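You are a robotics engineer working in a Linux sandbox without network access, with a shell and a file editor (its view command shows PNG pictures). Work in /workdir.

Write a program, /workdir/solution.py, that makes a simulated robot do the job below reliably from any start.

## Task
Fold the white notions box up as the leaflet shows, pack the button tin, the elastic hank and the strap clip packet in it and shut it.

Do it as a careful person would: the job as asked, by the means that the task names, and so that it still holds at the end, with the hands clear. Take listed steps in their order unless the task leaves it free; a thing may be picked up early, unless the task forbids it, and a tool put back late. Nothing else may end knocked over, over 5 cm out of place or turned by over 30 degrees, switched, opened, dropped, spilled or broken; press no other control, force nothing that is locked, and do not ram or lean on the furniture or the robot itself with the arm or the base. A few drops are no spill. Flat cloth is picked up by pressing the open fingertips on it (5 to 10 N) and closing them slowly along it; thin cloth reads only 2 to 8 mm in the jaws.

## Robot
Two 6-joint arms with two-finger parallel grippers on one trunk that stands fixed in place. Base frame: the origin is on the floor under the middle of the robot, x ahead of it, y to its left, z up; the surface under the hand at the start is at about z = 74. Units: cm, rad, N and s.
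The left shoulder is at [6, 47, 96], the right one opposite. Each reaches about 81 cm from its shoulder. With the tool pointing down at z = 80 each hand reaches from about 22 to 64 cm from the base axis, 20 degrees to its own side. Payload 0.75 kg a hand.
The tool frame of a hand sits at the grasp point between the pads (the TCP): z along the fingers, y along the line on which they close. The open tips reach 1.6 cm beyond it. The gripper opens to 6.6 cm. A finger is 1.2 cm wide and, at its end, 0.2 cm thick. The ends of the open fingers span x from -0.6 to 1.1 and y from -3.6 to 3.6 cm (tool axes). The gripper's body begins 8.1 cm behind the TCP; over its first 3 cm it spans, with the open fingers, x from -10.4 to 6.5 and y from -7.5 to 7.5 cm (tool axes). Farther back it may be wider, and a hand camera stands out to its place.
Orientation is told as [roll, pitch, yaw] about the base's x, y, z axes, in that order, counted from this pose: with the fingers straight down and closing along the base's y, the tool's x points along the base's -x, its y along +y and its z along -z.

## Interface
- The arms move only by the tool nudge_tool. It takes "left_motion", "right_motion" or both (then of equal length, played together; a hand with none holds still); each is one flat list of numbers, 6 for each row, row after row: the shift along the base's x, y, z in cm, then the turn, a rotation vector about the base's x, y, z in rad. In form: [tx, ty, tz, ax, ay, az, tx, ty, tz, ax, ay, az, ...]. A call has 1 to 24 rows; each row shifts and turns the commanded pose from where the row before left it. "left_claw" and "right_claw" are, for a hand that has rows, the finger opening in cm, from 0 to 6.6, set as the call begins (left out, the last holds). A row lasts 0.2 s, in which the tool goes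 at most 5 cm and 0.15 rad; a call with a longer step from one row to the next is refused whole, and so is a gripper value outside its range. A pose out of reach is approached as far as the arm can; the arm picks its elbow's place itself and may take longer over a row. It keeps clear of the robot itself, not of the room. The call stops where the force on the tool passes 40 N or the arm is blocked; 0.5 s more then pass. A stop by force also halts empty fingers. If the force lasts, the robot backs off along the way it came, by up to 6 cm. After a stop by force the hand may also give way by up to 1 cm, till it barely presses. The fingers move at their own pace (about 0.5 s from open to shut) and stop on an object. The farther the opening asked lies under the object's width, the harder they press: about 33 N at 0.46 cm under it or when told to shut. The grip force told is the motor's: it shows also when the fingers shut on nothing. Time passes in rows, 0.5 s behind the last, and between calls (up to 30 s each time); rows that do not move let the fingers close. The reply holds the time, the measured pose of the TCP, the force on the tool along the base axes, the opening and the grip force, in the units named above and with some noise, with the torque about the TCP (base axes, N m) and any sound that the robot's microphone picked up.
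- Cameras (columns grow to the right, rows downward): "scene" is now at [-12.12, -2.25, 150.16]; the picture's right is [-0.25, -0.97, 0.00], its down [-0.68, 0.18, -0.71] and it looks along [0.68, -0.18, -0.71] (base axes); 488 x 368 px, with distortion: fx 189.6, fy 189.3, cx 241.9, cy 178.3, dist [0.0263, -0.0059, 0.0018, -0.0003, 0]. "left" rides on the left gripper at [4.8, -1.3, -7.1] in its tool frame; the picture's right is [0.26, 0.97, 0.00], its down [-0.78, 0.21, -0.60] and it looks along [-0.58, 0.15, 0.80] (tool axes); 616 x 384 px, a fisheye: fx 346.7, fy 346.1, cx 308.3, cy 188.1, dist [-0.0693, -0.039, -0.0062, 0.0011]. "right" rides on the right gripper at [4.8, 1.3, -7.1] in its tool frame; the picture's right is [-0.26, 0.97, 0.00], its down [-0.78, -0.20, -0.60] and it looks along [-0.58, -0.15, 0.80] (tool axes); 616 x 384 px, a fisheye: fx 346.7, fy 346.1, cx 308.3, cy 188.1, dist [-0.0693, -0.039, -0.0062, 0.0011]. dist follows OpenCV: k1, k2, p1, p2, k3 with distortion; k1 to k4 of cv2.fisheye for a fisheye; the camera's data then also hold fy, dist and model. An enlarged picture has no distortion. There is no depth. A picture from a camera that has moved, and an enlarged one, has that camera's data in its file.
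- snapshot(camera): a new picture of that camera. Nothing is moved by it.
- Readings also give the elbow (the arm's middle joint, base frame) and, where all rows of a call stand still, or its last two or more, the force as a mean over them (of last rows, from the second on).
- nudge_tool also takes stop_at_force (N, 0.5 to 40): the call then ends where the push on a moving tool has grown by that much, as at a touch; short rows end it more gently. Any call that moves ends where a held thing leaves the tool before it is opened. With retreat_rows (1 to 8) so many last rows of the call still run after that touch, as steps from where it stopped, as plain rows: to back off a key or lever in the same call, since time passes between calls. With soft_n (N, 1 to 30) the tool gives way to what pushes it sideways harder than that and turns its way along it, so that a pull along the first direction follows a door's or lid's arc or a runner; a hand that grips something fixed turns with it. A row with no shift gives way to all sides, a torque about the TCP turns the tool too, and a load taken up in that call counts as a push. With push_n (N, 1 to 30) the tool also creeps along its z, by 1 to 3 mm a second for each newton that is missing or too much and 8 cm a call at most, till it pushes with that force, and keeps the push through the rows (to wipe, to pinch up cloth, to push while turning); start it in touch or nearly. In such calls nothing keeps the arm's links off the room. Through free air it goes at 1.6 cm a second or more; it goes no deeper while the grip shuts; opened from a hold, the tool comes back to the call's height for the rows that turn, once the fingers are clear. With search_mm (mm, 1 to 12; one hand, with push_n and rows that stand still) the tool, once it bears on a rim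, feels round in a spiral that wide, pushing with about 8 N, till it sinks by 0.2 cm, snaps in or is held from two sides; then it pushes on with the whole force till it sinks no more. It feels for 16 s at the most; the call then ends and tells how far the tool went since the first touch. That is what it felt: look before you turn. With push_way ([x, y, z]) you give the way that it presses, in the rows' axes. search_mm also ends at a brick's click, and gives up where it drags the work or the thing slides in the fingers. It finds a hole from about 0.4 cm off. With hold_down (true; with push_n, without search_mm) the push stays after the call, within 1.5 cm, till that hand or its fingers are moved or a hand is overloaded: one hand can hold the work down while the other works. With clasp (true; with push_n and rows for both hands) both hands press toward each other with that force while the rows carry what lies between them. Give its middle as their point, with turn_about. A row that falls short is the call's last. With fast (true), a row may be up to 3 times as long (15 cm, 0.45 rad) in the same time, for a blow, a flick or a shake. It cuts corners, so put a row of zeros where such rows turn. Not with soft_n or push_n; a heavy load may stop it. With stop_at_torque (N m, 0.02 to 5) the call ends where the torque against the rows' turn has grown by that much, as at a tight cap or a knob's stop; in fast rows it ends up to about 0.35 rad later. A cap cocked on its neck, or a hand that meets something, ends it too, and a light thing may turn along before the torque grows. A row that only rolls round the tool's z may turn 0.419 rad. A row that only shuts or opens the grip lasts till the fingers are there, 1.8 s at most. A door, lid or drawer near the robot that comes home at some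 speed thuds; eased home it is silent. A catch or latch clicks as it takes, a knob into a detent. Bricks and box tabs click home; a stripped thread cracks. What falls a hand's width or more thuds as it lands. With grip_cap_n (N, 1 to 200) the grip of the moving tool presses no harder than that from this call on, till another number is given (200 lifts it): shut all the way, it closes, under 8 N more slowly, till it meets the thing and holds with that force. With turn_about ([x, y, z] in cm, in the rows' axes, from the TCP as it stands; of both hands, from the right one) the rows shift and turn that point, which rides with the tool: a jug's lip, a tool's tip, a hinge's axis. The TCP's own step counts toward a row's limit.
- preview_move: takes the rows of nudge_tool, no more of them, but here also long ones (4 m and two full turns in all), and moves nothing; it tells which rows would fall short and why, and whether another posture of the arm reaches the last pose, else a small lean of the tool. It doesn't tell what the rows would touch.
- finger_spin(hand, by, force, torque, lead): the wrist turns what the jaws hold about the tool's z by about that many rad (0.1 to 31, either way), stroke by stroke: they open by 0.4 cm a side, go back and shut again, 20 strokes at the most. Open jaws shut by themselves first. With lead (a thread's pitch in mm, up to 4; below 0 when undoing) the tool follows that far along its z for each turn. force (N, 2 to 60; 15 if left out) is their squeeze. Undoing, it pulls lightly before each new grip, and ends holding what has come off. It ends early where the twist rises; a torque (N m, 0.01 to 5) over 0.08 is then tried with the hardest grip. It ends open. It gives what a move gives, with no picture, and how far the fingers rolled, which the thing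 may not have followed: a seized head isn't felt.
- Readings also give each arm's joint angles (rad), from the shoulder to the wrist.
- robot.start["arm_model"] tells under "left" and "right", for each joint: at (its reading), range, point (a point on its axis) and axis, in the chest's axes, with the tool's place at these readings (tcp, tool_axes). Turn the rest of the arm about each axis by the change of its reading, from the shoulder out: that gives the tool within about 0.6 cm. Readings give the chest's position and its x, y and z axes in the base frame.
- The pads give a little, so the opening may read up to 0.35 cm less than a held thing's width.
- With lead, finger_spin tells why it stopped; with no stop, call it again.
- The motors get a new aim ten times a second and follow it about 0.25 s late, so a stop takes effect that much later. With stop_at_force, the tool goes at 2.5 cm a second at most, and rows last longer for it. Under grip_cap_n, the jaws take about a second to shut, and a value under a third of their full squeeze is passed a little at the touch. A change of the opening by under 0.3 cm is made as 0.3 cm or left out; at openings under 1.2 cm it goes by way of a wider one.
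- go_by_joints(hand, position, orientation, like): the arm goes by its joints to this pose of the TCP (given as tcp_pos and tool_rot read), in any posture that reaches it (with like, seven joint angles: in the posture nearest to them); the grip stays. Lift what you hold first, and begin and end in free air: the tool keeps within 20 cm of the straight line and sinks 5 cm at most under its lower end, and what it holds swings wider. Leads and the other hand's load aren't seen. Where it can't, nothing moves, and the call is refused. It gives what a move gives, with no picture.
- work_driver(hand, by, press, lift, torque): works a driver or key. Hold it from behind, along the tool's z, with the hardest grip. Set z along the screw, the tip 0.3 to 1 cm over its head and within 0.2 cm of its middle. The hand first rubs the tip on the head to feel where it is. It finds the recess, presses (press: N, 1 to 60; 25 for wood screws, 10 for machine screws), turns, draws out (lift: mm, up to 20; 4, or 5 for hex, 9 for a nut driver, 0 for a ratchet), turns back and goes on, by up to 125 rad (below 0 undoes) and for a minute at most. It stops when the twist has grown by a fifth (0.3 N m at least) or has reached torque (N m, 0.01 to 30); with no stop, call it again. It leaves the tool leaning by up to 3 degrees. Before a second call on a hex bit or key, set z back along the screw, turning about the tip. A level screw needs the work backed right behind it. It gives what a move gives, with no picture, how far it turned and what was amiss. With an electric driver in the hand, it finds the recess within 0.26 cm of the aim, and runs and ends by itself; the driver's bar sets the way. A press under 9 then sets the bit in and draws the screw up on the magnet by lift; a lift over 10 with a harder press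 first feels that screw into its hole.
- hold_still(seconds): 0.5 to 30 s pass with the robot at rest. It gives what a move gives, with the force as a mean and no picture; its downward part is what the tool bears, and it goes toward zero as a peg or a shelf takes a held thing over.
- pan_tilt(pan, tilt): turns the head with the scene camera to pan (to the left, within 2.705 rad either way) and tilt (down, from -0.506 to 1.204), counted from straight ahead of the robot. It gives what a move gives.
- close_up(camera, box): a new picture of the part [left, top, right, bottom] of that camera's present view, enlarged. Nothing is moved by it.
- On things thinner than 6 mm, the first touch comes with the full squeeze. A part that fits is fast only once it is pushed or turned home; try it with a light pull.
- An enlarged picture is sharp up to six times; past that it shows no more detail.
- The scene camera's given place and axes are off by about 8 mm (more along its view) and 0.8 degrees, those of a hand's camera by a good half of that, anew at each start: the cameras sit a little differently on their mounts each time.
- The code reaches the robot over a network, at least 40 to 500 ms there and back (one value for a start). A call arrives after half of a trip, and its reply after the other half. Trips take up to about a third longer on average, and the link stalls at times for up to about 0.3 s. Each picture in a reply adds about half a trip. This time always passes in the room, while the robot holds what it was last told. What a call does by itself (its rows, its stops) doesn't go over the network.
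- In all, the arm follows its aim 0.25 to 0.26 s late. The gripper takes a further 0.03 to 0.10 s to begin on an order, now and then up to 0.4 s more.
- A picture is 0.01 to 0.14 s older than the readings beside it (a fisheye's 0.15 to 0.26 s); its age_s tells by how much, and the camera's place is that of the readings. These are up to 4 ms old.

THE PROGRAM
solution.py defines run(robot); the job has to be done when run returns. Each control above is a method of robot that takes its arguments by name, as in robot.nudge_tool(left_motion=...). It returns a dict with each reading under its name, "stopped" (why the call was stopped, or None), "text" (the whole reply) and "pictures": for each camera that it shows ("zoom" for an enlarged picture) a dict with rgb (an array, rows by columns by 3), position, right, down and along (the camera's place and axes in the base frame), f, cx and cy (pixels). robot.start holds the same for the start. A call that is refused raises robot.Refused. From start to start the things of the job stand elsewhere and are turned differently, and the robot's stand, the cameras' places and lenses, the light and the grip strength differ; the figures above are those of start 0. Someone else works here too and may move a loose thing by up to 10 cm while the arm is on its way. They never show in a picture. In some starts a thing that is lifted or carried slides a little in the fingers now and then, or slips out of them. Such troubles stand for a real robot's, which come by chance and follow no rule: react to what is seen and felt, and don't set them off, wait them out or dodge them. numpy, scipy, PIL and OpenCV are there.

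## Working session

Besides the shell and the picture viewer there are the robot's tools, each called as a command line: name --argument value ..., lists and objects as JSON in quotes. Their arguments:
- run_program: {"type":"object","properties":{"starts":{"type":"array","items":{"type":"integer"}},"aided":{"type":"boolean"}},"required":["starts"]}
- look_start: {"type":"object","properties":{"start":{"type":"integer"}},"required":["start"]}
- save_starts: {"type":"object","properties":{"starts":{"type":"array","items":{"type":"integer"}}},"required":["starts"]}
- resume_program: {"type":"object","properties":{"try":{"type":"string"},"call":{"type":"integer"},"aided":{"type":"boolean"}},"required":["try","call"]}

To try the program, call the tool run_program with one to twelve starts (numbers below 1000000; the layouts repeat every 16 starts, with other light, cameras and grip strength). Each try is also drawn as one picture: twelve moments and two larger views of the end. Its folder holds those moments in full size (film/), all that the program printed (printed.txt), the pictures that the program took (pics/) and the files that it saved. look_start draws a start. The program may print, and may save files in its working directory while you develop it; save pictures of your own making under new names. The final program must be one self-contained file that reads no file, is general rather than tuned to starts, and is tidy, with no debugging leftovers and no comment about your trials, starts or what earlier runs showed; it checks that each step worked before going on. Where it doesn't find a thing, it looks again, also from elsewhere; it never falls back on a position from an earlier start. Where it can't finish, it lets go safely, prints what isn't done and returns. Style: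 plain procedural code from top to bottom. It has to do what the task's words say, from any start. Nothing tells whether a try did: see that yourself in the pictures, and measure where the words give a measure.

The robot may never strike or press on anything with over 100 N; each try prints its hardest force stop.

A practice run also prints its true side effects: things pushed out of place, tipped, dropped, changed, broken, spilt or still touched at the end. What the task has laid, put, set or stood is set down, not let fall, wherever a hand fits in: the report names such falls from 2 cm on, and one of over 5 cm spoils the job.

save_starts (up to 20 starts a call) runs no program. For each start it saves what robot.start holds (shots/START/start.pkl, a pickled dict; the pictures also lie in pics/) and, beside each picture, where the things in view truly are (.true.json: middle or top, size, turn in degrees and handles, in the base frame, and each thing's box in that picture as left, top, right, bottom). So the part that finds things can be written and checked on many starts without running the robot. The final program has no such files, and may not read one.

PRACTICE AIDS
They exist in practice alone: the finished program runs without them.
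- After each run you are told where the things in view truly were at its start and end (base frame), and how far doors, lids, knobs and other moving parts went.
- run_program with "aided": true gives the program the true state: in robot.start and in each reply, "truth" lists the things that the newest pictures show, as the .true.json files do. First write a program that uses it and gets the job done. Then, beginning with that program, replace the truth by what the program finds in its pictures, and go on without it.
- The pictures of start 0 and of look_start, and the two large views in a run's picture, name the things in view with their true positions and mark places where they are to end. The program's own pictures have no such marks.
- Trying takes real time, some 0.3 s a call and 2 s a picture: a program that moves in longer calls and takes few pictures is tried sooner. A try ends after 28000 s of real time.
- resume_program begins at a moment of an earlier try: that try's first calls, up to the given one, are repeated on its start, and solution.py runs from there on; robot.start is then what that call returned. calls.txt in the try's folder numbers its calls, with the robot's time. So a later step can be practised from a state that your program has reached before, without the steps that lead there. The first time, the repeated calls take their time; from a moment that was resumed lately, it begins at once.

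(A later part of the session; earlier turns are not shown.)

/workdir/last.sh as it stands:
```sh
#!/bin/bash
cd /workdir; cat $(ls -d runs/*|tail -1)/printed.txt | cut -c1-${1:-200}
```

resume_program --try "030_start10" --call 45 --aided true

```text
start 10: the program crashed; ended at 226 s after 83 calls; force stops 1, the hardest at 40 N; side effects: notions box is still touched; notions box right side is still touched; picture: runs/031_start10/film.png
truly, at the start (base frame, cm): white notions box middle [40.4, 8.5, 74.1], turned 180.0 degrees; button tin middle [33.7, 36.0, 75.0], turned -88.0 degrees; white notions box inside top [40.4, 8.3, 74.3], turned 180.0 degrees; elastic hank middle [44.0, 38.2, 74.9], turned -96.0 degrees; strap clip packet middle [42.7, -33.1, 75.0], turned -77.0 degrees; white notions box inner wall middle [40.4, 24.2, 74.1], turned to 0.0 degrees (shut 90.0, open 0.0); white notions box wall top middle [40.4, 21.8, 74.1], turned to -0.0 degrees (shut 90.0, open 0.0); white notions box front wall middle [40.4, 19.3, 74.1], turned to -0.0 degrees (shut 90.0, open 0.0); white notions box right front ear middle [30.1, 19.5, 74.1], turned to -0.0 degrees (shut 90.0, open 0.0); white notions box left front ear middle [50.7, 19.5, 74.1], turned to -0.0 degrees (shut 90.0, open 0.0); white notions box right back ear middle [30.1, -2.3, 74.1], turned to 0.0 degrees (shut 90.0, open 0.0); white notions box right side middle [30.1, 8.5, 74.1], turned to 0.0 degrees (shut 90.0, open 0.0); white notions box right lid wing middle [31.0, -12.9, 74.1], turned to 0.0 degrees (shut 90.0, open 0.0); white notions box back wall middle [40.4, -2.4, 74.1], turned to -0.0 degrees (shut 90.0, open 0.0); white notions box lid middle [40.4,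 -12.7, 74.1], turned to 0.0 degrees (shut 90.0, open 0.0); white notions box left side middle [50.7, 8.4, 74.1], turned to 0.0 degrees (shut 90.0, open 0.0)
truly, at the end (base frame, cm): white notions box middle [47.8, 2.6, 74.1], turned 175.0 degrees; button tin middle [33.7, 36.0, 75.0], turned -88.0 degrees; white notions box inside top [47.8, 2.5, 74.3], turned 175.0 degrees; elastic hank middle [44.0, 38.2, 74.9], turned -96.0 degrees; strap clip packet middle [42.7, -33.6, 75.0], turned -82.0 degrees; white notions box right side middle [40.3, 3.2, 76.2], turned to 108.0 degrees (shut 90.0, open 0.0); white notions box right front ear middle [41.2, 14.2, 76.2], turned to 0.5 degrees (shut 90.0, open 0.0); white notions box front wall middle [48.6, 13.4, 74.2], turned to 0.1 degrees (shut 90.0, open 0.0); white notions box wall top middle [48.8, 15.9, 74.2], turned to -0.0 degrees (shut 90.0, open 0.0); white notions box inner wall middle [49.0, 18.3, 74.2], turned to -0.0 degrees (shut 90.0, open 0.0); white notions box right back ear middle [39.5, -7.5, 76.2], turned to 0.1 degrees (shut 90.0, open 0.0); white notions box back wall middle [46.9, -8.2, 74.1], turned to 0.0 degrees (shut 90.0, open 0.0); white notions box left side middle [58.0, 1.8, 74.2], turned to 0.4 degrees (shut 90.0, open 0.0); white notions box left front ear middle [58.9, 12.8, 74.2], turned to 0.2 degrees (shut 90.0, open 0.0); white notions box left back ear middle [57.2, -8.9, 74.2], turned to 0.5 degrees (shut 90.0, open 0.0); white notions box lid middle [46.1, -18.4, 74.2], turned to -0.0 degrees (shut 90.0, open 0.0)
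truly, parts that move: white notions box inner wall turns from 90 (shut) to 0 (open) degrees: 0 at the start, 0 to 0 on the way, -0 at the end; white notions box wall top turns from 90 (shut) to 0 (open) degrees: -0 at the start, -0 to -0 on the way, -0 at the end; white notions box front wall turns from 90 (shut) to 0 (open) degrees: -0 at the start, -0 to 0.8 on the way, 0.1 at the end; white notions box right front ear turns from 90 (shut) to 0 (open) degrees: -0 at the start, -0 to 0.7 on the way, 0.5 at the end; white notions box left front ear turns from 90 (shut) to 0 (open) degrees: -0 at the start, -0 to 0.4 on the way, 0.2 at the end; white notions box right back ear turns from 90 (shut) to 0 (open) degrees: 0 at the start, 0 to 0.2 on the way, 0.1 at the end; white notions box right side turns from 90 (shut) to 0 (open) degrees: 0 at the start, 0 to 126.8 on the way, 108 at the end; white notions box right lid wing turns from 90 (shut) to 0 (open) degrees: 0 at the start, 0 to 0.3 on the way, 0.3 at the end
 n 202 shows False t 1.1
[107] fit  left share 0.93 n 202 sur 4.4 place [46.2   2.95] -4.8 near_side=74
      truth [46.2, 2.9] -4.0 near_side=73
[109] fit  left share 0.92 n 236 sur 0.9 place [46.3   2.92] -4.9 near_side=72
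      truth [46.2, 2.9] -4.0 near_side=73
[112] down in (-4.42,0.17) out (2.16,0.11) w 6.59 grip 0.0 F [ 2. -3. 18.] pitch -16
[113] pinch plan a=4.5 72->109 roll 24 w 4.54 in (-3.66,0.21) out (0.31,0.13) w 3.97 grip 1.1 F [-2. -1.  2.] pitch -16
[114] rolled in (-4.51,0.15) out (-0.96,1.63) w 3.85 grip 0.0 F [-12.   6.  16.] pitch -16
[115] shut 2.80 in (-4.34,0.11) out (-1.79,1.23) w 2.79 grip 1.4 F [-17.   9.  20.] pitch -16
[116] held in (-4.45,0.13) out (-1.90,1.24) w 2.78 grip 1.1 F [-9.  5. 18.] pitch -16
[117]  near_side=127 | box [47.1, 2.7, 74.1] 176.0 0
[120] open in (-4.70,0.20) out (1.90,0.19) w 6.6 grip 0.0 F [10. -9. -3.] pitch -16
[122] fit  left share 0.98 n 229 sur 1.7 place [47.5   2.81] -5.0 near_side=75
      truth [47.4, 2.8] -4.0 near_side=75
[126] down in (-4.41,0.08) out (2.17,0.03) w 6.59 grip 0.0 F [ 3. -4. 17.] pitch -16
[127] pinch plan a=4.5 75->109 roll 24 w 4.56 in (-3.74,0.12) out (0.37,0.04) w 4.12 grip 3.2 F [-6.  3.  7.] pitch -16
[128] rolled in (-4.43,0.10) out (-0.80,1.62) w 3.94 grip 0.0 F [-12.   6.  15.] pitch -16
Traceback (most recent call last):
  File "solution.py", line 1158, in run
    crease(crease_job('left','near side',(-8.15,4),4.2,(1,0)),82,148)
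    ~~~~~~^^^^^^^^^^^^^^^^^^^^^^^^^^^^^^^^^^^^^^^^^^^^^^^^^^^^^^^^^^^
  File "solution.py", line 1054, in crease
    reached = stroke(job, goal)
  File "solution.py", line 1013, in stroke
    work(hand, [pose(roll, w) for w in steps[1:]] + [pose(roll, width)] * 2, 3.0, width - 0.1)
    ~~~~^^^^^^^^^^^^^^^^^^^^^^^^^^^^^^^^^^^^^^^^^^^^^^^^^^^^^^^^^^^^^^^^^^^^^^^^^^^^^^^^^^^^^^
  File "solution.py", line 971, in work
    stopped = glide(hand, poses, pace, claw, push, **options)
  File "solution.py", line 417, in glide
    return drive({hand: line_path(hand, poses, pace)}, claws, pushes, **options)
                        ~~~~~~~~~^^^^^^^^^^^^^^^^^^^
  File "solution.py", line 409, in line_path
    raise Trouble(f'the {hand} hand does not reach {np.round(p_next, 1)}')
<run_path>.Trouble: the left hand does not reach [43.7  6.8 76.4]
```

```bash
cd /workdir; ./last.sh | head -60
```

```text
[48] fit  left share 0.99 n 280 sur 1.0 place [38.42  3.7 ] -0.2 
      truth [38.4, 3.5] -360.0 
[51] down in (-1.88,0.34) out (4.71,0.06) w 6.59 grip 0.0 F [-1.  1. 19.] pitch -16
[52] pinch plan a=2.0 -0->55 roll 36 w 5.51 in (-1.31,0.33) out (3.95,0.07) w 5.27 grip 9.8 F [-12.   7.  16.] pitch -16
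[53] rolled in (-1.59,0.28) out (2.28,2.98) w 4.72 grip 0.1 F [-10.   1.  16.] pitch -16
[54] held in (-1.62,0.28) out (2.25,3.00) w 4.72 grip 0.2 F [-8.  3. 16.] pitch -16
[55]  near_side=10 | box [38.9, 3.2, 74.1] 180.0 0
[57] open in (-1.93,0.38) out (4.66,0.09) w 6.59 grip 0.0 F [ 6. -7. -3.] pitch -16
[59] fit  left share 0.99 n 297 sur 2.2 place [39.23  3.56] -0.9 near_side=11
      truth [39.3, 3.4] -1.0 near_side=10
[62] down in (-1.97,0.17) out (4.63,0.11) w 6.6 grip 0.5 F [-1.  0. 15.] pitch -16
[63] pinch plan a=2.0 11->63 roll 36 w 5.33 in (-1.34,0.18) out (3.61,0.12) w 4.95 grip 5.8 F [-7.  4.  9.] pitch -16
[64] rolled in (-1.58,0.11) out (2.31,2.78) w 4.71 grip 0.2 F [-10.   4.  16.] pitch -16
[65] held in (-1.68,0.13) out (2.06,2.73) w 4.56 grip 0.1 F [-6.  1. 14.] pitch -16
[66]  near_side=19 | box [40.0, 3.3, 74.1] 179.0 0
[68] open in (-1.95,0.20) out (4.65,0.22) w 6.6 grip 0.1 F [ 6. -6. -5.] pitch -16
[70] fit  left share 0.99 n 281 sur 2.0 place [40.27  3.59] -1.3 near_side=19
      truth [40.3, 3.4] -1.0 near_side=19
[73] down in (-2.12,0.19) out (4.48,0.12) w 6.6 grip 0.1 F [ 2. -3. 15.] pitch -16
[74] pinch plan a=2.1 19->73 roll 36 w 5.08 in (-1.31,0.18) out (3.43,0.12) w 4.74 grip 6.2 F [-6.  5. 11.] pitch -16
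[75] rolled in (-1.64,0.12) out (1.91,2.54) w 4.3 grip 0.1 F [-11.   5.  16.] pitch -16
[76] held in (-1.73,0.14) out (1.81,2.58) w 4.31 grip 0.0 F [-8.  2. 15.] pitch -16
[77]  near_side=63 | box [41.1, 3.3, 74.1] 180.0 0
[79] open in (-2.06,0.20) out (4.54,0.22) w 6.6 grip 0.6 F [ 7. -6. -5.] pitch -16
[81] fit  left share 0.94 n 261 sur 1.8 place [41.46  3.51] -0.9 near_side=34
      truth [41.5, 3.4] 0.0 near_side=35
[84] down in (-2.54,0.17) out (4.04,0.10) w 6.58 grip 0.1 F [ 2. -4. 17.] pitch -16
[85] pinch plan a=2.6 34->100 roll 36 w 3.96 in (-1.63,0.20) out (2.27,0.14) w 3.9 grip 3.8 F [-5.  2. 10.] pitch -16
[86] rolled in (-1.97,0.12) out (0.65,1.95) w 3.19 grip 0.0 F [-13.   6.  16.] pitch -16
[87] shut 1.41 in (-1.89,0.13) out (-0.94,0.81) w 1.17 grip 0.1 F [-15.   8.  18.] pitch -16
[88] held in (-2.01,0.08) out (-1.06,0.75) w 1.17 grip 0.2 F [-9.  2. 18.] pitch -16
[89]  near_side=115 | box [42.5, 3.2, 74.1] 180.0 0
[92] open in (-2.61,0.23) out (3.97,0.25) w 6.58 grip 0.3 F [ 7. -8. -3.] pitch -16
[94] fit  left share 0.99 n 204 sur 2.6 place [43.22  3.3 ] -1.4 near_side=67
      truth [43.2, 3.2] -1.0 near_side=68
[97] down in (-4.34,0.08) out (2.24,0.02) w 6.58 grip 0.1 F [ 2. -2. 17.] pitch -16
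[98] pinch plan a=4.4 67->109 roll 25 w 4.47 in (-3.55,0.12) out (0.43,0.04) w 3.98 grip 0.3 F [-2.  2.  3.] pitch -16
[99] rolled in (-4.30,0.05) out (-0.78,1.59) w 3.84 grip 0.0 F [-11.   7.  17.] pitch -16
[100] shut 2.71 in (-4.18,0.05) out (-1.73,1.16) w 2.69 grip 1.5 F [-14.   8.  19.] pitch -16
[101] held in (-4.28,0.07) out (-1.84,1.16) w 2.67 grip 1.8 F [-10.   5.  18.] pitch -16
[102]  near_side=123 | box [44.2, 3.0, 74.1] 179.0 0
   STOP stopped in row 1 (left hand): the force on the tool passed its limit at 40 N (the readings are from after the stop); the commanded pose is now the mea
[105] open in (-4.79,0.13) out (1.81,0.10) w 6.6 grip 0.1 F [ 8. -7.  0.] pitch -16
[107] POOR FIT left share 0.93 n 202 shows False t 1.1
[107] fit  left share 0.93 n 202 sur 4.4 place [46.2   2.95] -4.8 near_side=74
      truth [46.2, 2.9] -4.0 near_side=73
[109] fit  left share 0.92 n 236 sur 0.9 place [46.3   2.92] -4.9 near_side=72
      truth [46.2, 2.9] -4.0 near_side=73
[112] down in (-4.42,0.17) out (2.16,0.11) w 6.59 grip 0.0 F [ 2. -3. 18.] pitch -16
[113] pinch plan a=4.5 72->109 roll 24 w 4.54 in (-3.66,0.21) out (0.31,0.13) w 3.97 grip 1.1 F [-2. -1.  2.] pitch -16
[114] rolled in (-4.51,0.15) out (-0.96,1.63) w 3.85 grip 0.0 F [-12.   6.  16.] pitch -16
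[115] shut 2.80 in (-4.34,0.11) out (-1.79,1.23) w 2.79 grip 1.4 F [-17.   9.  20.] pitch -16
[116] held in (-4.45,0.13) out (-1.90,1.24) w 2.78 grip 1.1 F [-9.  5. 18.] pitch -16
[117]  near_side=127 | box [47.1, 2.7, 74.1] 176.0 0
[120] open in (-4.70,0.20) out (1.90,0.19) w 6.6 grip 0.0 F [10. -9. -3.] pitch -16
[122] fit  left share 0.98 n 229 sur 1.7 place [47.5   2.81] -5.0 near_side=75
      truth [47.4, 2.8] -4.0 near_side=75
[126] down in (-4.41,0.08) out (2.17,0.03) w 6.59 grip 0.0 F [ 3. -4. 17.] pitch -16
[127] pinch plan a=4.5 75->109 roll 24 w 4.56 in (-3.74,0.12) out (0.37,0.04) w 4.12 grip 3.2 F [-6.  3.  7.] pitch -16
[128] rolled in (-4.43,0.10) out (-0.80,1.62) w 3.94 grip 0.0 F [-12.   6.  15.] pitch -16
```

```bash
cd /workdir; ls; ls src dev; wc -l src/*.py dev/dbg.py; cat build.sh last.sh
```

```text
__pycache__
build.sh
dev
last.sh
mont.py
pics
runs
shots
solution.py
src
start0
tmp
dev:
an8.py
an8b.py
an8c.py
armerr.pkl
armerr.py
armfit.py
boxposes.npy
dbg.py
e1.py
e10.py
e11.py
e12.py
e13.py
e14.py
e15.py
e16.py
e2.py
e3.py
e4.py
e5.py
e6.py
e7.py
e8.py
e9.py
finger.pkl
fitdims.py
fitfinger.py
fitk.py
kin.py
lib.py
lib0.py
model.py
ortho.py
pinch.py
plot.py
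t1.py
t_search.py
tips.py
vision.py

src:
a_base.py
b_model.py
c_arm.py
d_vision.py
e_start.py
f_crease.py
   69 src/a_base.py
  144 src/b_model.py
  248 src/c_arm.py
  342 src/d_vision.py
  112 src/e_start.py
  152 src/f_crease.py
   88 dev/dbg.py
 1155 total
#!/bin/bash
cd /workdir; cat src/*.py dev/dbg.py $1 > solution.py; python3 -m py_compile solution.py
#!/bin/bash
cd /workdir; cat $(ls -d runs/*|tail -1)/printed.txt | cut -c1-${1:-200}
```

```bash
cd /workdir; cat src/a_base.py src/b_model.py src/c_arm.py
```

```text
"""Fold the notions box, pack it and shut it.

Lengths are in cm, fold angles in degrees. In the box's own frame x points away from the robot,
y towards the double front wall and z up; the lid lies on the side of negative y.
"""
from types import SimpleNamespace

import cv2
import numpy as np
from scipy.ndimage import map_coordinates
from scipy.spatial import ConvexHull
from scipy.spatial.transform import Rotation

HANDS = ('left', 'right')
UP = np.array([0.0, 0.0, 1.0])
S = SimpleNamespace()


class Trouble(Exception):
    """A step can't be finished."""


# ---------------------------------------------------------------- geometry

def unit(v):
    return np.asarray(v, float) / np.linalg.norm(v)


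def turn(vector):
    return Rotation.from_rotvec(vector).as_matrix()


def turn_vector(matrix):
    return Rotation.from_matrix(matrix).as_rotvec()


def wrap(angle):
    return (angle + np.pi) % (2 * np.pi) - np.pi


def tool_axes(fingers, closing):
    """Tool axes for fingers that point one way and close, as nearly as they can, along another."""
    z = unit(fingers)
    y = unit(np.asarray(closing, float) - z * np.dot(closing, z))
    return np.column_stack([np.cross(y, z), y, z])


def inside(points, outline):
    """Which of the points lie in the polygon."""
    a = np.asarray(outline, float)
    b = np.roll(a, -1, axis=0)
    x, y = points[:, :1], points[:, 1:2]
    crosses = (a[:, 1] > y) != (b[:, 1] > y)
    at = a[:, 0] + (y - a[:, 1]) * (b[:, 0] - a[:, 0]) / (b[:, 1] - a[:, 1] + 1e-12)
    return (crosses & (x < at)).sum(1) % 2 == 1


def mirror(points):
    return [(-x, y) for x, y in points[::-1]]


def both(half):
    return half + mirror(half)


def block(xs, ys, zs):
    return [(x, y, z) for x in xs for y in ys for z in zs]


# ---------------------------------------------------------------- the box

TABLE = 74.0
HALF = 0.15
SIDE = [(8.15, -8.35), (12.35, -8.35), (12.35, 8.35), (8.15, 8.35)]
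FRONT_EAR = [(8.4, 8.32), (12.2, 8.32), (12.2, 11.78), (11.18, 13.8), (8.4, 13.8)]
BACK_EAR = [(8.4, -13.28), (11.2, -13.28), (12.18, -11.3), (12.18, -8.33), (8.4, -8.33)]
WING = [(7.7, -28.5), (11.15, -27.15), (11.15, -17.32), (10.52, -16.05), (9.83, -14.95), (9.07, -14.11),
        (8.35, -13.65), (7.7, -13.5)]
INNER_WALL = [(7.8, 13.63), (7.5, 17.6), (6.16, 17.6), (6.02, 17.9), (2.9, 17.9), (2.72, 17.6)]
SLOT = [(2.65, 8.15), (6.25, 8.15), (6.25, 7.72), (2.65, 7.72)]

# Each panel of the flat blank: the panel it hangs on, a point of its crease, the way it runs from there, its outline.
PANELS = {
    'floor': (None, (0, 0), (0, 0), both([(8.15, -8.68), (8.15, 8.65)])),
    'far side': ('floor', (8.15, 0), (1, 0), SIDE),
    'near side': ('floor', (-8.15, 0), (-1, 0), mirror(SIDE)),
    'far front ear': ('far side', (10.3, 8.32), (0, 1), FRONT_EAR),
    'near front ear': ('near side', (-10.3, 8.32), (0, 1), mirror(FRONT_EAR)),
    'far back ear': ('far side', (10.3, -8.33), (0, -1), BACK_EAR),
    'near back ear': ('near side', (-10.3, -8.33), (0, -1), mirror(BACK_EAR)),
    'front wall': ('floor', (0, 8.65), (0, 1), both([(8.22, 8.65), (8.22, 12.95)])),
    'wall top': ('front wall', (0, 12.95), (0, 1), both([(7.8, 12.95), (7.8, 13.63)])),
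    'inner wall': ('wall top', (0, 13.63), (0, 1), both(INNER_WALL)),
    'back wall': ('floor', (0, -8.68), (0, -1), both([(8.1, -12.98), (8.1, -8.68)])),
    'lid': ('back wall', (0, -12.98), (0, -1), both([(7.7, -29.28), (7.7, -12.98)])),
    'far wing': ('lid', (7.7, -21), (1, 0), WING),
    'near wing': ('lid', (-7.7, -21), (-1, 0), mirror(WING)),
    'flap': ('lid', (0, -29.28), (0, -1), both([(6.05, -32.6), (7.16, -29.28)])),
}
NAMES = list(PANELS)
PIVOT = np.array([[*PANELS[n][1], 0.0] for n in NAMES])
HINGE = np.array([[PANELS[n][2][1], -PANELS[n][2][0], 0.0] for n in NAMES])


def ancestors(name):
    return [] if name is None else [name] + ancestors(PANELS[name][0])


CARRIES = np.array([[hinge in ancestors(panel) for hinge in NAMES] for panel in NAMES])


def cut_edges(step=0.35):
    """Points on the blank's cut edges: their panels, their places and the outward directions."""
    found = []
    loops = [(k, PANELS[n][3]) for k, n in enumerate(NAMES)] + [(0, SLOT), (0, mirror(SLOT))]
    for number, (k, outline) in enumerate(loops):
        for a, b in zip(np.array(outline), np.roll(outline, -1, axis=0)):
            length = np.linalg.norm(b - a)
            out = np.array([b[1] - a[1], a[0] - b[0]]) / length
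            count = int(length / step + 0.3)
            for p in a + np.outer((np.arange(count) + 0.5) / max(count, 1), b - a):
                joined = any(inside((p + 0.08 * out)[None], PANELS[n][3])[0] for n in NAMES)
                if number >= len(NAMES) or not joined:
                    found.append([k, *p, 0, *out, 0])
    found = np.array(found)
    return found[:, 0].astype(int), found[:, 1:4], found[:, 4:7]


EDGE_PANEL, EDGE_AT, EDGE_OUT = cut_edges()


def panel_frames(place, folds):
    """The rotations and offsets that carry the flat panels into the base frame (folds in rad)."""
    turns = turn(HINGE * folds[:, None])
    Rs, ts = [turn(UP * place[2])], [np.array([place[0], place[1], TABLE + HALF])]
    for k in range(1, len(NAMES)):
        parent = NAMES.index(PANELS[NAMES[k]][0])
        Rs.append(Rs[parent] @ turns[k])
        ts.append(ts[parent] + Rs[parent] @ (PIVOT[k] - turns[k] @ PIVOT[k]))
    return np.array(Rs), np.array(ts)


def carried(frames, panels, points):
    return np.einsum('nij,nj->ni', frames[0][panels], points) + frames[1][panels]


def seen_edges(frames, eye):
    """The edge points on the faces that are turned to the eye, and which of them no panel hides."""
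    Rs, ts = frames
    face = np.sign(np.einsum('ki,ki->k', Rs[:, :, 2], eye - ts))
    local = EDGE_AT + np.outer(face[EDGE_PANEL] * HALF, UP)
    points = carried(frames, EDGE_PANEL, local)
    sight = eye - points
    seen = np.abs(np.einsum('ni,ni->n', Rs[EDGE_PANEL, :, 2], sight)) > 0.12 * np.linalg.norm(sight, axis=1)
    for k, name in enumerate(NAMES):
        a, e = (points - ts[k]) @ Rs[k], (eye - ts[k]) @ Rs[k]
        for level in (-HALF, HALF):
            t = (level - a[:, 2]) / (e[2] - a[:, 2])
            hit = a + t[:, None] * (e - a)
            seen &= ~((t > 1e-4) & (t < 1) & (EDGE_PANEL != k) & inside(hit, PANELS[name][3]))
    return local, seen


# ---------------------------------------------------------------- what is believed

# One vector holds the box's place, its folds, both arms' joint offsets and the head camera's error.
PLACE = slice(0, 3)
FOLDS = slice(3, 18)
OFFSET = {'left': slice(18, 24), 'right': slice(24, 30)}
HEAD = slice(30, 36)


def reset_belief():
    S.x = np.zeros(36)
    joints = np.radians([2.5, 0.6, 0.8, 5, 3, 4])
    S.cov = np.diag(np.r_[10, 10, 1, np.full(15, 0.004), joints, joints, 0.8, 0.8, 0.8, 0.015, 0.015, 0.015] ** 2)


def fold(name):
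    return np.degrees(S.x[FOLDS][NAMES.index(name)])


def fold_doubt(name):
    return np.degrees(np.sqrt(np.diag(S.cov)[FOLDS][NAMES.index(name)]))


def expect(name, angle, doubt):
    """Forget what was seen of a fold and take it to be at about this angle."""
    k = FOLDS.start + NAMES.index(name)
    S.x[k] = np.radians(angle)
    S.cov[k, :] = S.cov[:, k] = 0
    S.cov[k, k] = np.radians(doubt) ** 2


def loosen(shift, folds=0.0):
    """Allow for the box having slid, and its folds having changed, by about this much."""
    S.cov[PLACE, PLACE] += np.diag([shift, shift, shift / 10]) ** 2
    S.cov[FOLDS, FOLDS] += np.diag((np.abs(S.x[FOLDS]) > 0.1) * np.radians(folds)) ** 2


def box_axes():
    return turn(UP * S.x[2])


def at_box(point):
    """A point of the box's frame, whose z counts from the table, in the base frame."""
    return box_axes() @ np.asarray(point, float) + [S.x[0], S.x[1], TABLE]


def in_box(point):
    return (np.asarray(point, float) - [S.x[0], S.x[1], TABLE]) @ box_axes()


# ---------------------------------------------------------------- the arms

TIP = np.array([0.3, 0.0, 1.6])
FINGER = [(x, y, z) for z, xs, ys in ((1.6, (-0.2, 0.8), (0.0, 0.2)), (-3.7, (-2.05, 2.15), (0.45, 2.1)),
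                                      (-5.4, (-2.75, 3.25), (0.6, 2.8)), (-8.0, (-2.15, 2.65), (0.6, 2.8)))
          for x in xs for y in ys]
HAND_BODY = [block((-2.3, 2.8), (-7.7, 7.7), (-11, -8)), block((-3, 3.5), (-3, 3), (-22, -8)),
             block((-10.5, 0), (-2.8, 2.8), (-15.5, -9.5)), block((2, 6.3), (-2.6, 2.6), (-9.5, -5.8))]
OPEN = 6.6
STIFFNESS = np.array([84.0, 275.0, 290.0, 47.0, 90.0, 10.0])


def load_arm(hand):
    model = S.robot.start['arm_model'][hand]
    used = [k for k, axis in enumerate(model['axis']) if np.any(axis)]
    chest = np.array(S.robot.start['chest position'])
    return SimpleNamespace(
        used=used, at=np.array(model['at'])[used], range=np.array(model['range'])[used],
        axis=np.array([unit(model['axis'][k]) for k in used]), point=np.array(model['point'])[used] + chest,
        tcp=np.array(model['tcp']) + chest, axes=Rotation.from_matrix(np.array(model['tool_axes']).T).as_matrix(),
        aim=None, lead=None, push=None, bend=None, sent=None, moves=0, slack=np.zeros(6), mount=None)


def chain(hand, q):
    """The TCP, the tool axes, and the joints' axes and points at these joint angles."""
    arm = S.arm[hand]
    R, t, axes, points = np.eye(3), np.zeros(3), [], []
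    for axis, point, T in zip(arm.axis, arm.point, turn(arm.axis * (q - arm.at)[:, None])):
        axes.append(R @ axis)
        points.append(R @ point + t)
        t, R = t + R @ (point - T @ point), R @ T
    return R @ arm.tcp + t, R @ arm.axes, np.array(axes), np.array(points)


def solve_joints(hand, pose, q):
    """Joint angles near q for a pose of the TCP, and by how much they miss it."""
    low, high = S.arm[hand].range.T
    for _ in range(50):
        p, R, axes, points = chain(hand, q)
        miss = np.r_[pose[0] - p, 20 * turn_vector(pose[1] @ R.T)]
        if np.abs(miss).max() < 2e-3:
            break
        J = np.vstack([np.cross(axes, p - points).T, 20 * axes.T])
        step = np.linalg.solve(J.T @ J + 0.1 * np.eye(6), J.T @ miss)
        q = np.clip(q + step / max(1.0, np.abs(step).max() / 0.3), low + 0.12, high - 0.12)
    return q, np.abs(miss).max()


def posture(hand, pose):
    """Joint angles for a pose anywhere in reach, with the wrist not flipped; None if there are none."""
    for roll in (0.0, 2.0, -2.0):
        q, miss = solve_joints(hand, pose, np.array([0.7, 0.5, 1.2, 0.0, 1.2, roll]))
        if miss < 0.02 and abs(q[3]) < 2.0:
            return q
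    return None


def ease(hand, poses):
    """The least margin, in rad, that the poses leave to a stretched arm, a straight wrist and the joints' ends."""
    low, high = S.arm[hand].range.T
    q, least = posture(hand, poses[0]), 0.5
    if q is None:
        return -1.0
    for pose in poses:
        q, miss = solve_joints(hand, pose, q)
        least = min(least, q[2] - 0.25, abs(q[4]) - 0.1, (q - low).min(), (high - q).min(), 0.5 - 10 * miss)
    return least


def easiest(hand, choices, poses_for):
    """The choice whose poses the arm takes most easily; the earlier choices are preferred."""
    return choices[int(np.argmax([ease(hand, poses_for(c)) - 0.02 * k for k, c in enumerate(choices)]))]


def read_pose(hand):
    angles = Rotation.from_euler('xyz', S.reading[hand + '_tool_rot']).as_matrix()
    return np.array(S.reading[hand + '_tcp_pos'], float), angles @ np.diag([-1.0, 1.0, -1.0])


def read_joints(hand):
    """The motors' joint angles, worked out from the pose reading, which is the finer one."""
    return solve_joints(hand, read_pose(hand), np.array(S.reading[hand + '_joint angles'])[S.arm[hand].used])[0]


def offset(hand):
    return S.x[OFFSET[hand]] + S.arm[hand].slack


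def pose_now(hand):
    """Where the TCP truly is."""
    return chain(hand, read_joints(hand) + offset(hand))[:2]


def pose_aimed(hand):
    """Where the TCP would be if nothing were in its way."""
    return chain(hand, S.arm[hand].aim + offset(hand))[:2]


def tip_now(hand, point=TIP):
    p, R = pose_now(hand)
    return p + R @ point


def opening(hand):
    return S.reading[hand + '_grip_width']


def note(reply):
    if 'left_tcp_pos' in reply:
        S.reading = reply
    return reply


def give(hand, q):
    """How far the joints sag under the arm's weight, and how far friction lets them lag."""
    p, R, axes, points = chain(hand, q)
    elbow, grip = (np.cross(axes, centre - points)[:, 2] / 100 for centre in (points[2], p - 10 * R[:, 2]))
    sag = -np.array([0, 1.98, 0.99, 5.88, 3.07, 0]) * grip - [0, 1.32 * elbow[1], 0, 0, 0, 0]
    return np.radians(sag), np.radians([0.04, 0.13 + 1.4 * abs(grip[1]), 0.42, 0.2, 0.18, 0.22])


def bend_for(hand, q, force):
    """How far the joints have to be told beyond their angles for the fingertips to push with this force."""
    p, R, axes, points = chain(hand, q)
    return np.cross(axes, (p + R @ TIP - points) / 100) @ force / STIFFNESS


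def command_for(hand, q):
    """The pose to ask for, so that the motors come to rest at these angles."""
    arm = S.arm[hand]
    return chain(hand, q + arm.bend + arm.lead - give(hand, q)[0])[:2]


def start_from_here(hand):
    """Take the arm's aim to be where it stands."""
    arm = S.arm[hand]
    arm.aim, arm.moves = read_joints(hand), 0
    arm.lead, arm.push, arm.bend = np.zeros(6), np.zeros(3), np.zeros(6)
    arm.sent = command_for(hand, arm.aim)


def in_free_air(hand):
    """After a move on which the hand touched nothing, learn what the arm was truly told."""
    arm = S.arm[hand]
    q = read_joints(hand)
    gain = 1.0 if arm.moves == 0 else 0.5
    p, R = command_for(hand, q)
    arm.sent = arm.sent[0] + gain * (p - arm.sent[0]), turn(gain * turn_vector(R @ arm.sent[1].T)) @ arm.sent[1]
    arm.aim, arm.moves = q, arm.moves + 1


def drive(paths, claws=None, pushes=None, **options):
    """Play paths of true joint angles, one set to a row, leading each joint by its sag, friction and load.

    A hand's push changes to the force given within three rows. Returns why the motion was stopped, or None.
    """
    count = max(len(path) for path in paths.values())
    for first in range(0, count, 24):
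        call = dict(options)
        for hand, path in paths.items():
            arm, rows = S.arm[hand], []
            for k in range(first, min(first + 24, count)):
                aim = path[min(k, len(path) - 1)] - offset(hand)
                if pushes and hand in pushes:
                    arm.push = arm.push + (pushes[hand] - arm.push) / max(1, min(3, count) - k)
                lag, bend = give(hand, aim)[1], bend_for(hand, aim, arm.push)
                arm.lead = np.clip(arm.lead + 8 * (aim + bend - arm.aim - arm.bend), -lag, lag)
                arm.aim, arm.bend = aim, bend
                p, R = command_for(hand, aim)
                step, swing = p - arm.sent[0], turn_vector(R @ arm.sent[1].T)
                over = max(1.0, np.linalg.norm(step) / 4.9, np.linalg.norm(swing) / 0.148)
                arm.sent = arm.sent[0] + step / over, turn(swing / over) @ arm.sent[1]
                rows += [*step / over, *swing / over]
            call[hand + '_motion'] = [float(v) for v in rows]
            if claws and hand in claws:
                call[hand + '_claw'] = float(claws[hand])
        stopped = note(S.robot.nudge_tool(**call))['stopped']
        if stopped:
            for hand in HANDS:
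                start_from_here(hand)
            return stopped
    return None


def line_path(hand, poses, pace):
    """Joint angles along straight lines through the poses, at this many cm to a row."""
    q = S.arm[hand].aim + offset(hand)
    p, R = chain(hand, q)[:2]
    path = []
    for p_next, R_next in poses:
        swing = turn_vector(R_next @ R.T)
        count = max(1, int(np.ceil(max(np.linalg.norm(p_next - p) / pace, np.linalg.norm(swing) / min(0.11, 0.1 * pace)))))
        for t in np.arange(1, count + 1) / count:
            q, miss = solve_joints(hand, (p + t * (p_next - p), turn(t * swing) @ R), q)
            if miss > 0.5:
                raise Trouble(f'the {hand} hand does not reach {np.round(p_next, 1)}')
            path.append(q)
        p, R = p_next, R_next
    return path


def glide(hand, poses, pace=1.0, claw=None, push=None, **options):
    claws, pushes = (None if value is None else {hand: value} for value in (claw, push))
    return drive({hand: line_path(hand, poses, pace)}, claws, pushes, **options)


def shift(hand, by, pace=1.0, **options):
    p, R = pose_aimed(hand)
    return glide(hand, [(p + by, R)], pace, **options)


def settle(hand, pose, within=0.17, tries=3):
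    """Correct the hand, which touches nothing, until it stands at the pose."""
    for _ in range(tries):
        p, R = pose_now(hand)
        if np.linalg.norm(pose[0] - p) < within and np.linalg.norm(turn_vector(pose[1] @ R.T)) < 0.02:
            return
        glide(hand, [pose], 1.5)
        in_free_air(hand)


def joint_path(hand, pose):
    """Joint angles from here to a pose, with all joints turning evenly."""
    goal = posture(hand, pose)
    if goal is None:
        raise Trouble(f'the {hand} hand does not reach {np.round(pose[0], 1)}')
    start = S.arm[hand].aim + offset(hand)
    fine = [chain(hand, start + t * (goal - start))[:2] for t in np.linspace(0, 1, 11)]
    rate = max(max(np.linalg.norm(b[0] - a[0]) / 3.5, np.linalg.norm(turn_vector(b[1] @ a[1].T)) / 0.115)
               for a, b in zip(fine, fine[1:]))
    count = max(1, int(np.ceil(10 * rate)))
    return [start + (goal - start) * k / count for k in range(1, count + 1)]


def travel(poses, claws=None):
    """Swing one or both hands through free air."""
    stopped = drive({hand: joint_path(hand, pose) for hand, pose in poses.items()}, claws)
    for hand in poses:
        in_free_air(hand)
    return stopped


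def box_pose(point, fingers, closing, on_hand=TIP):
    """The pose that puts a point of the hand at a point of the box, with directions in the box's frame."""
    R = box_axes() @ tool_axes(fingers, closing)
    return at_box(point) - R @ on_hand, R
```

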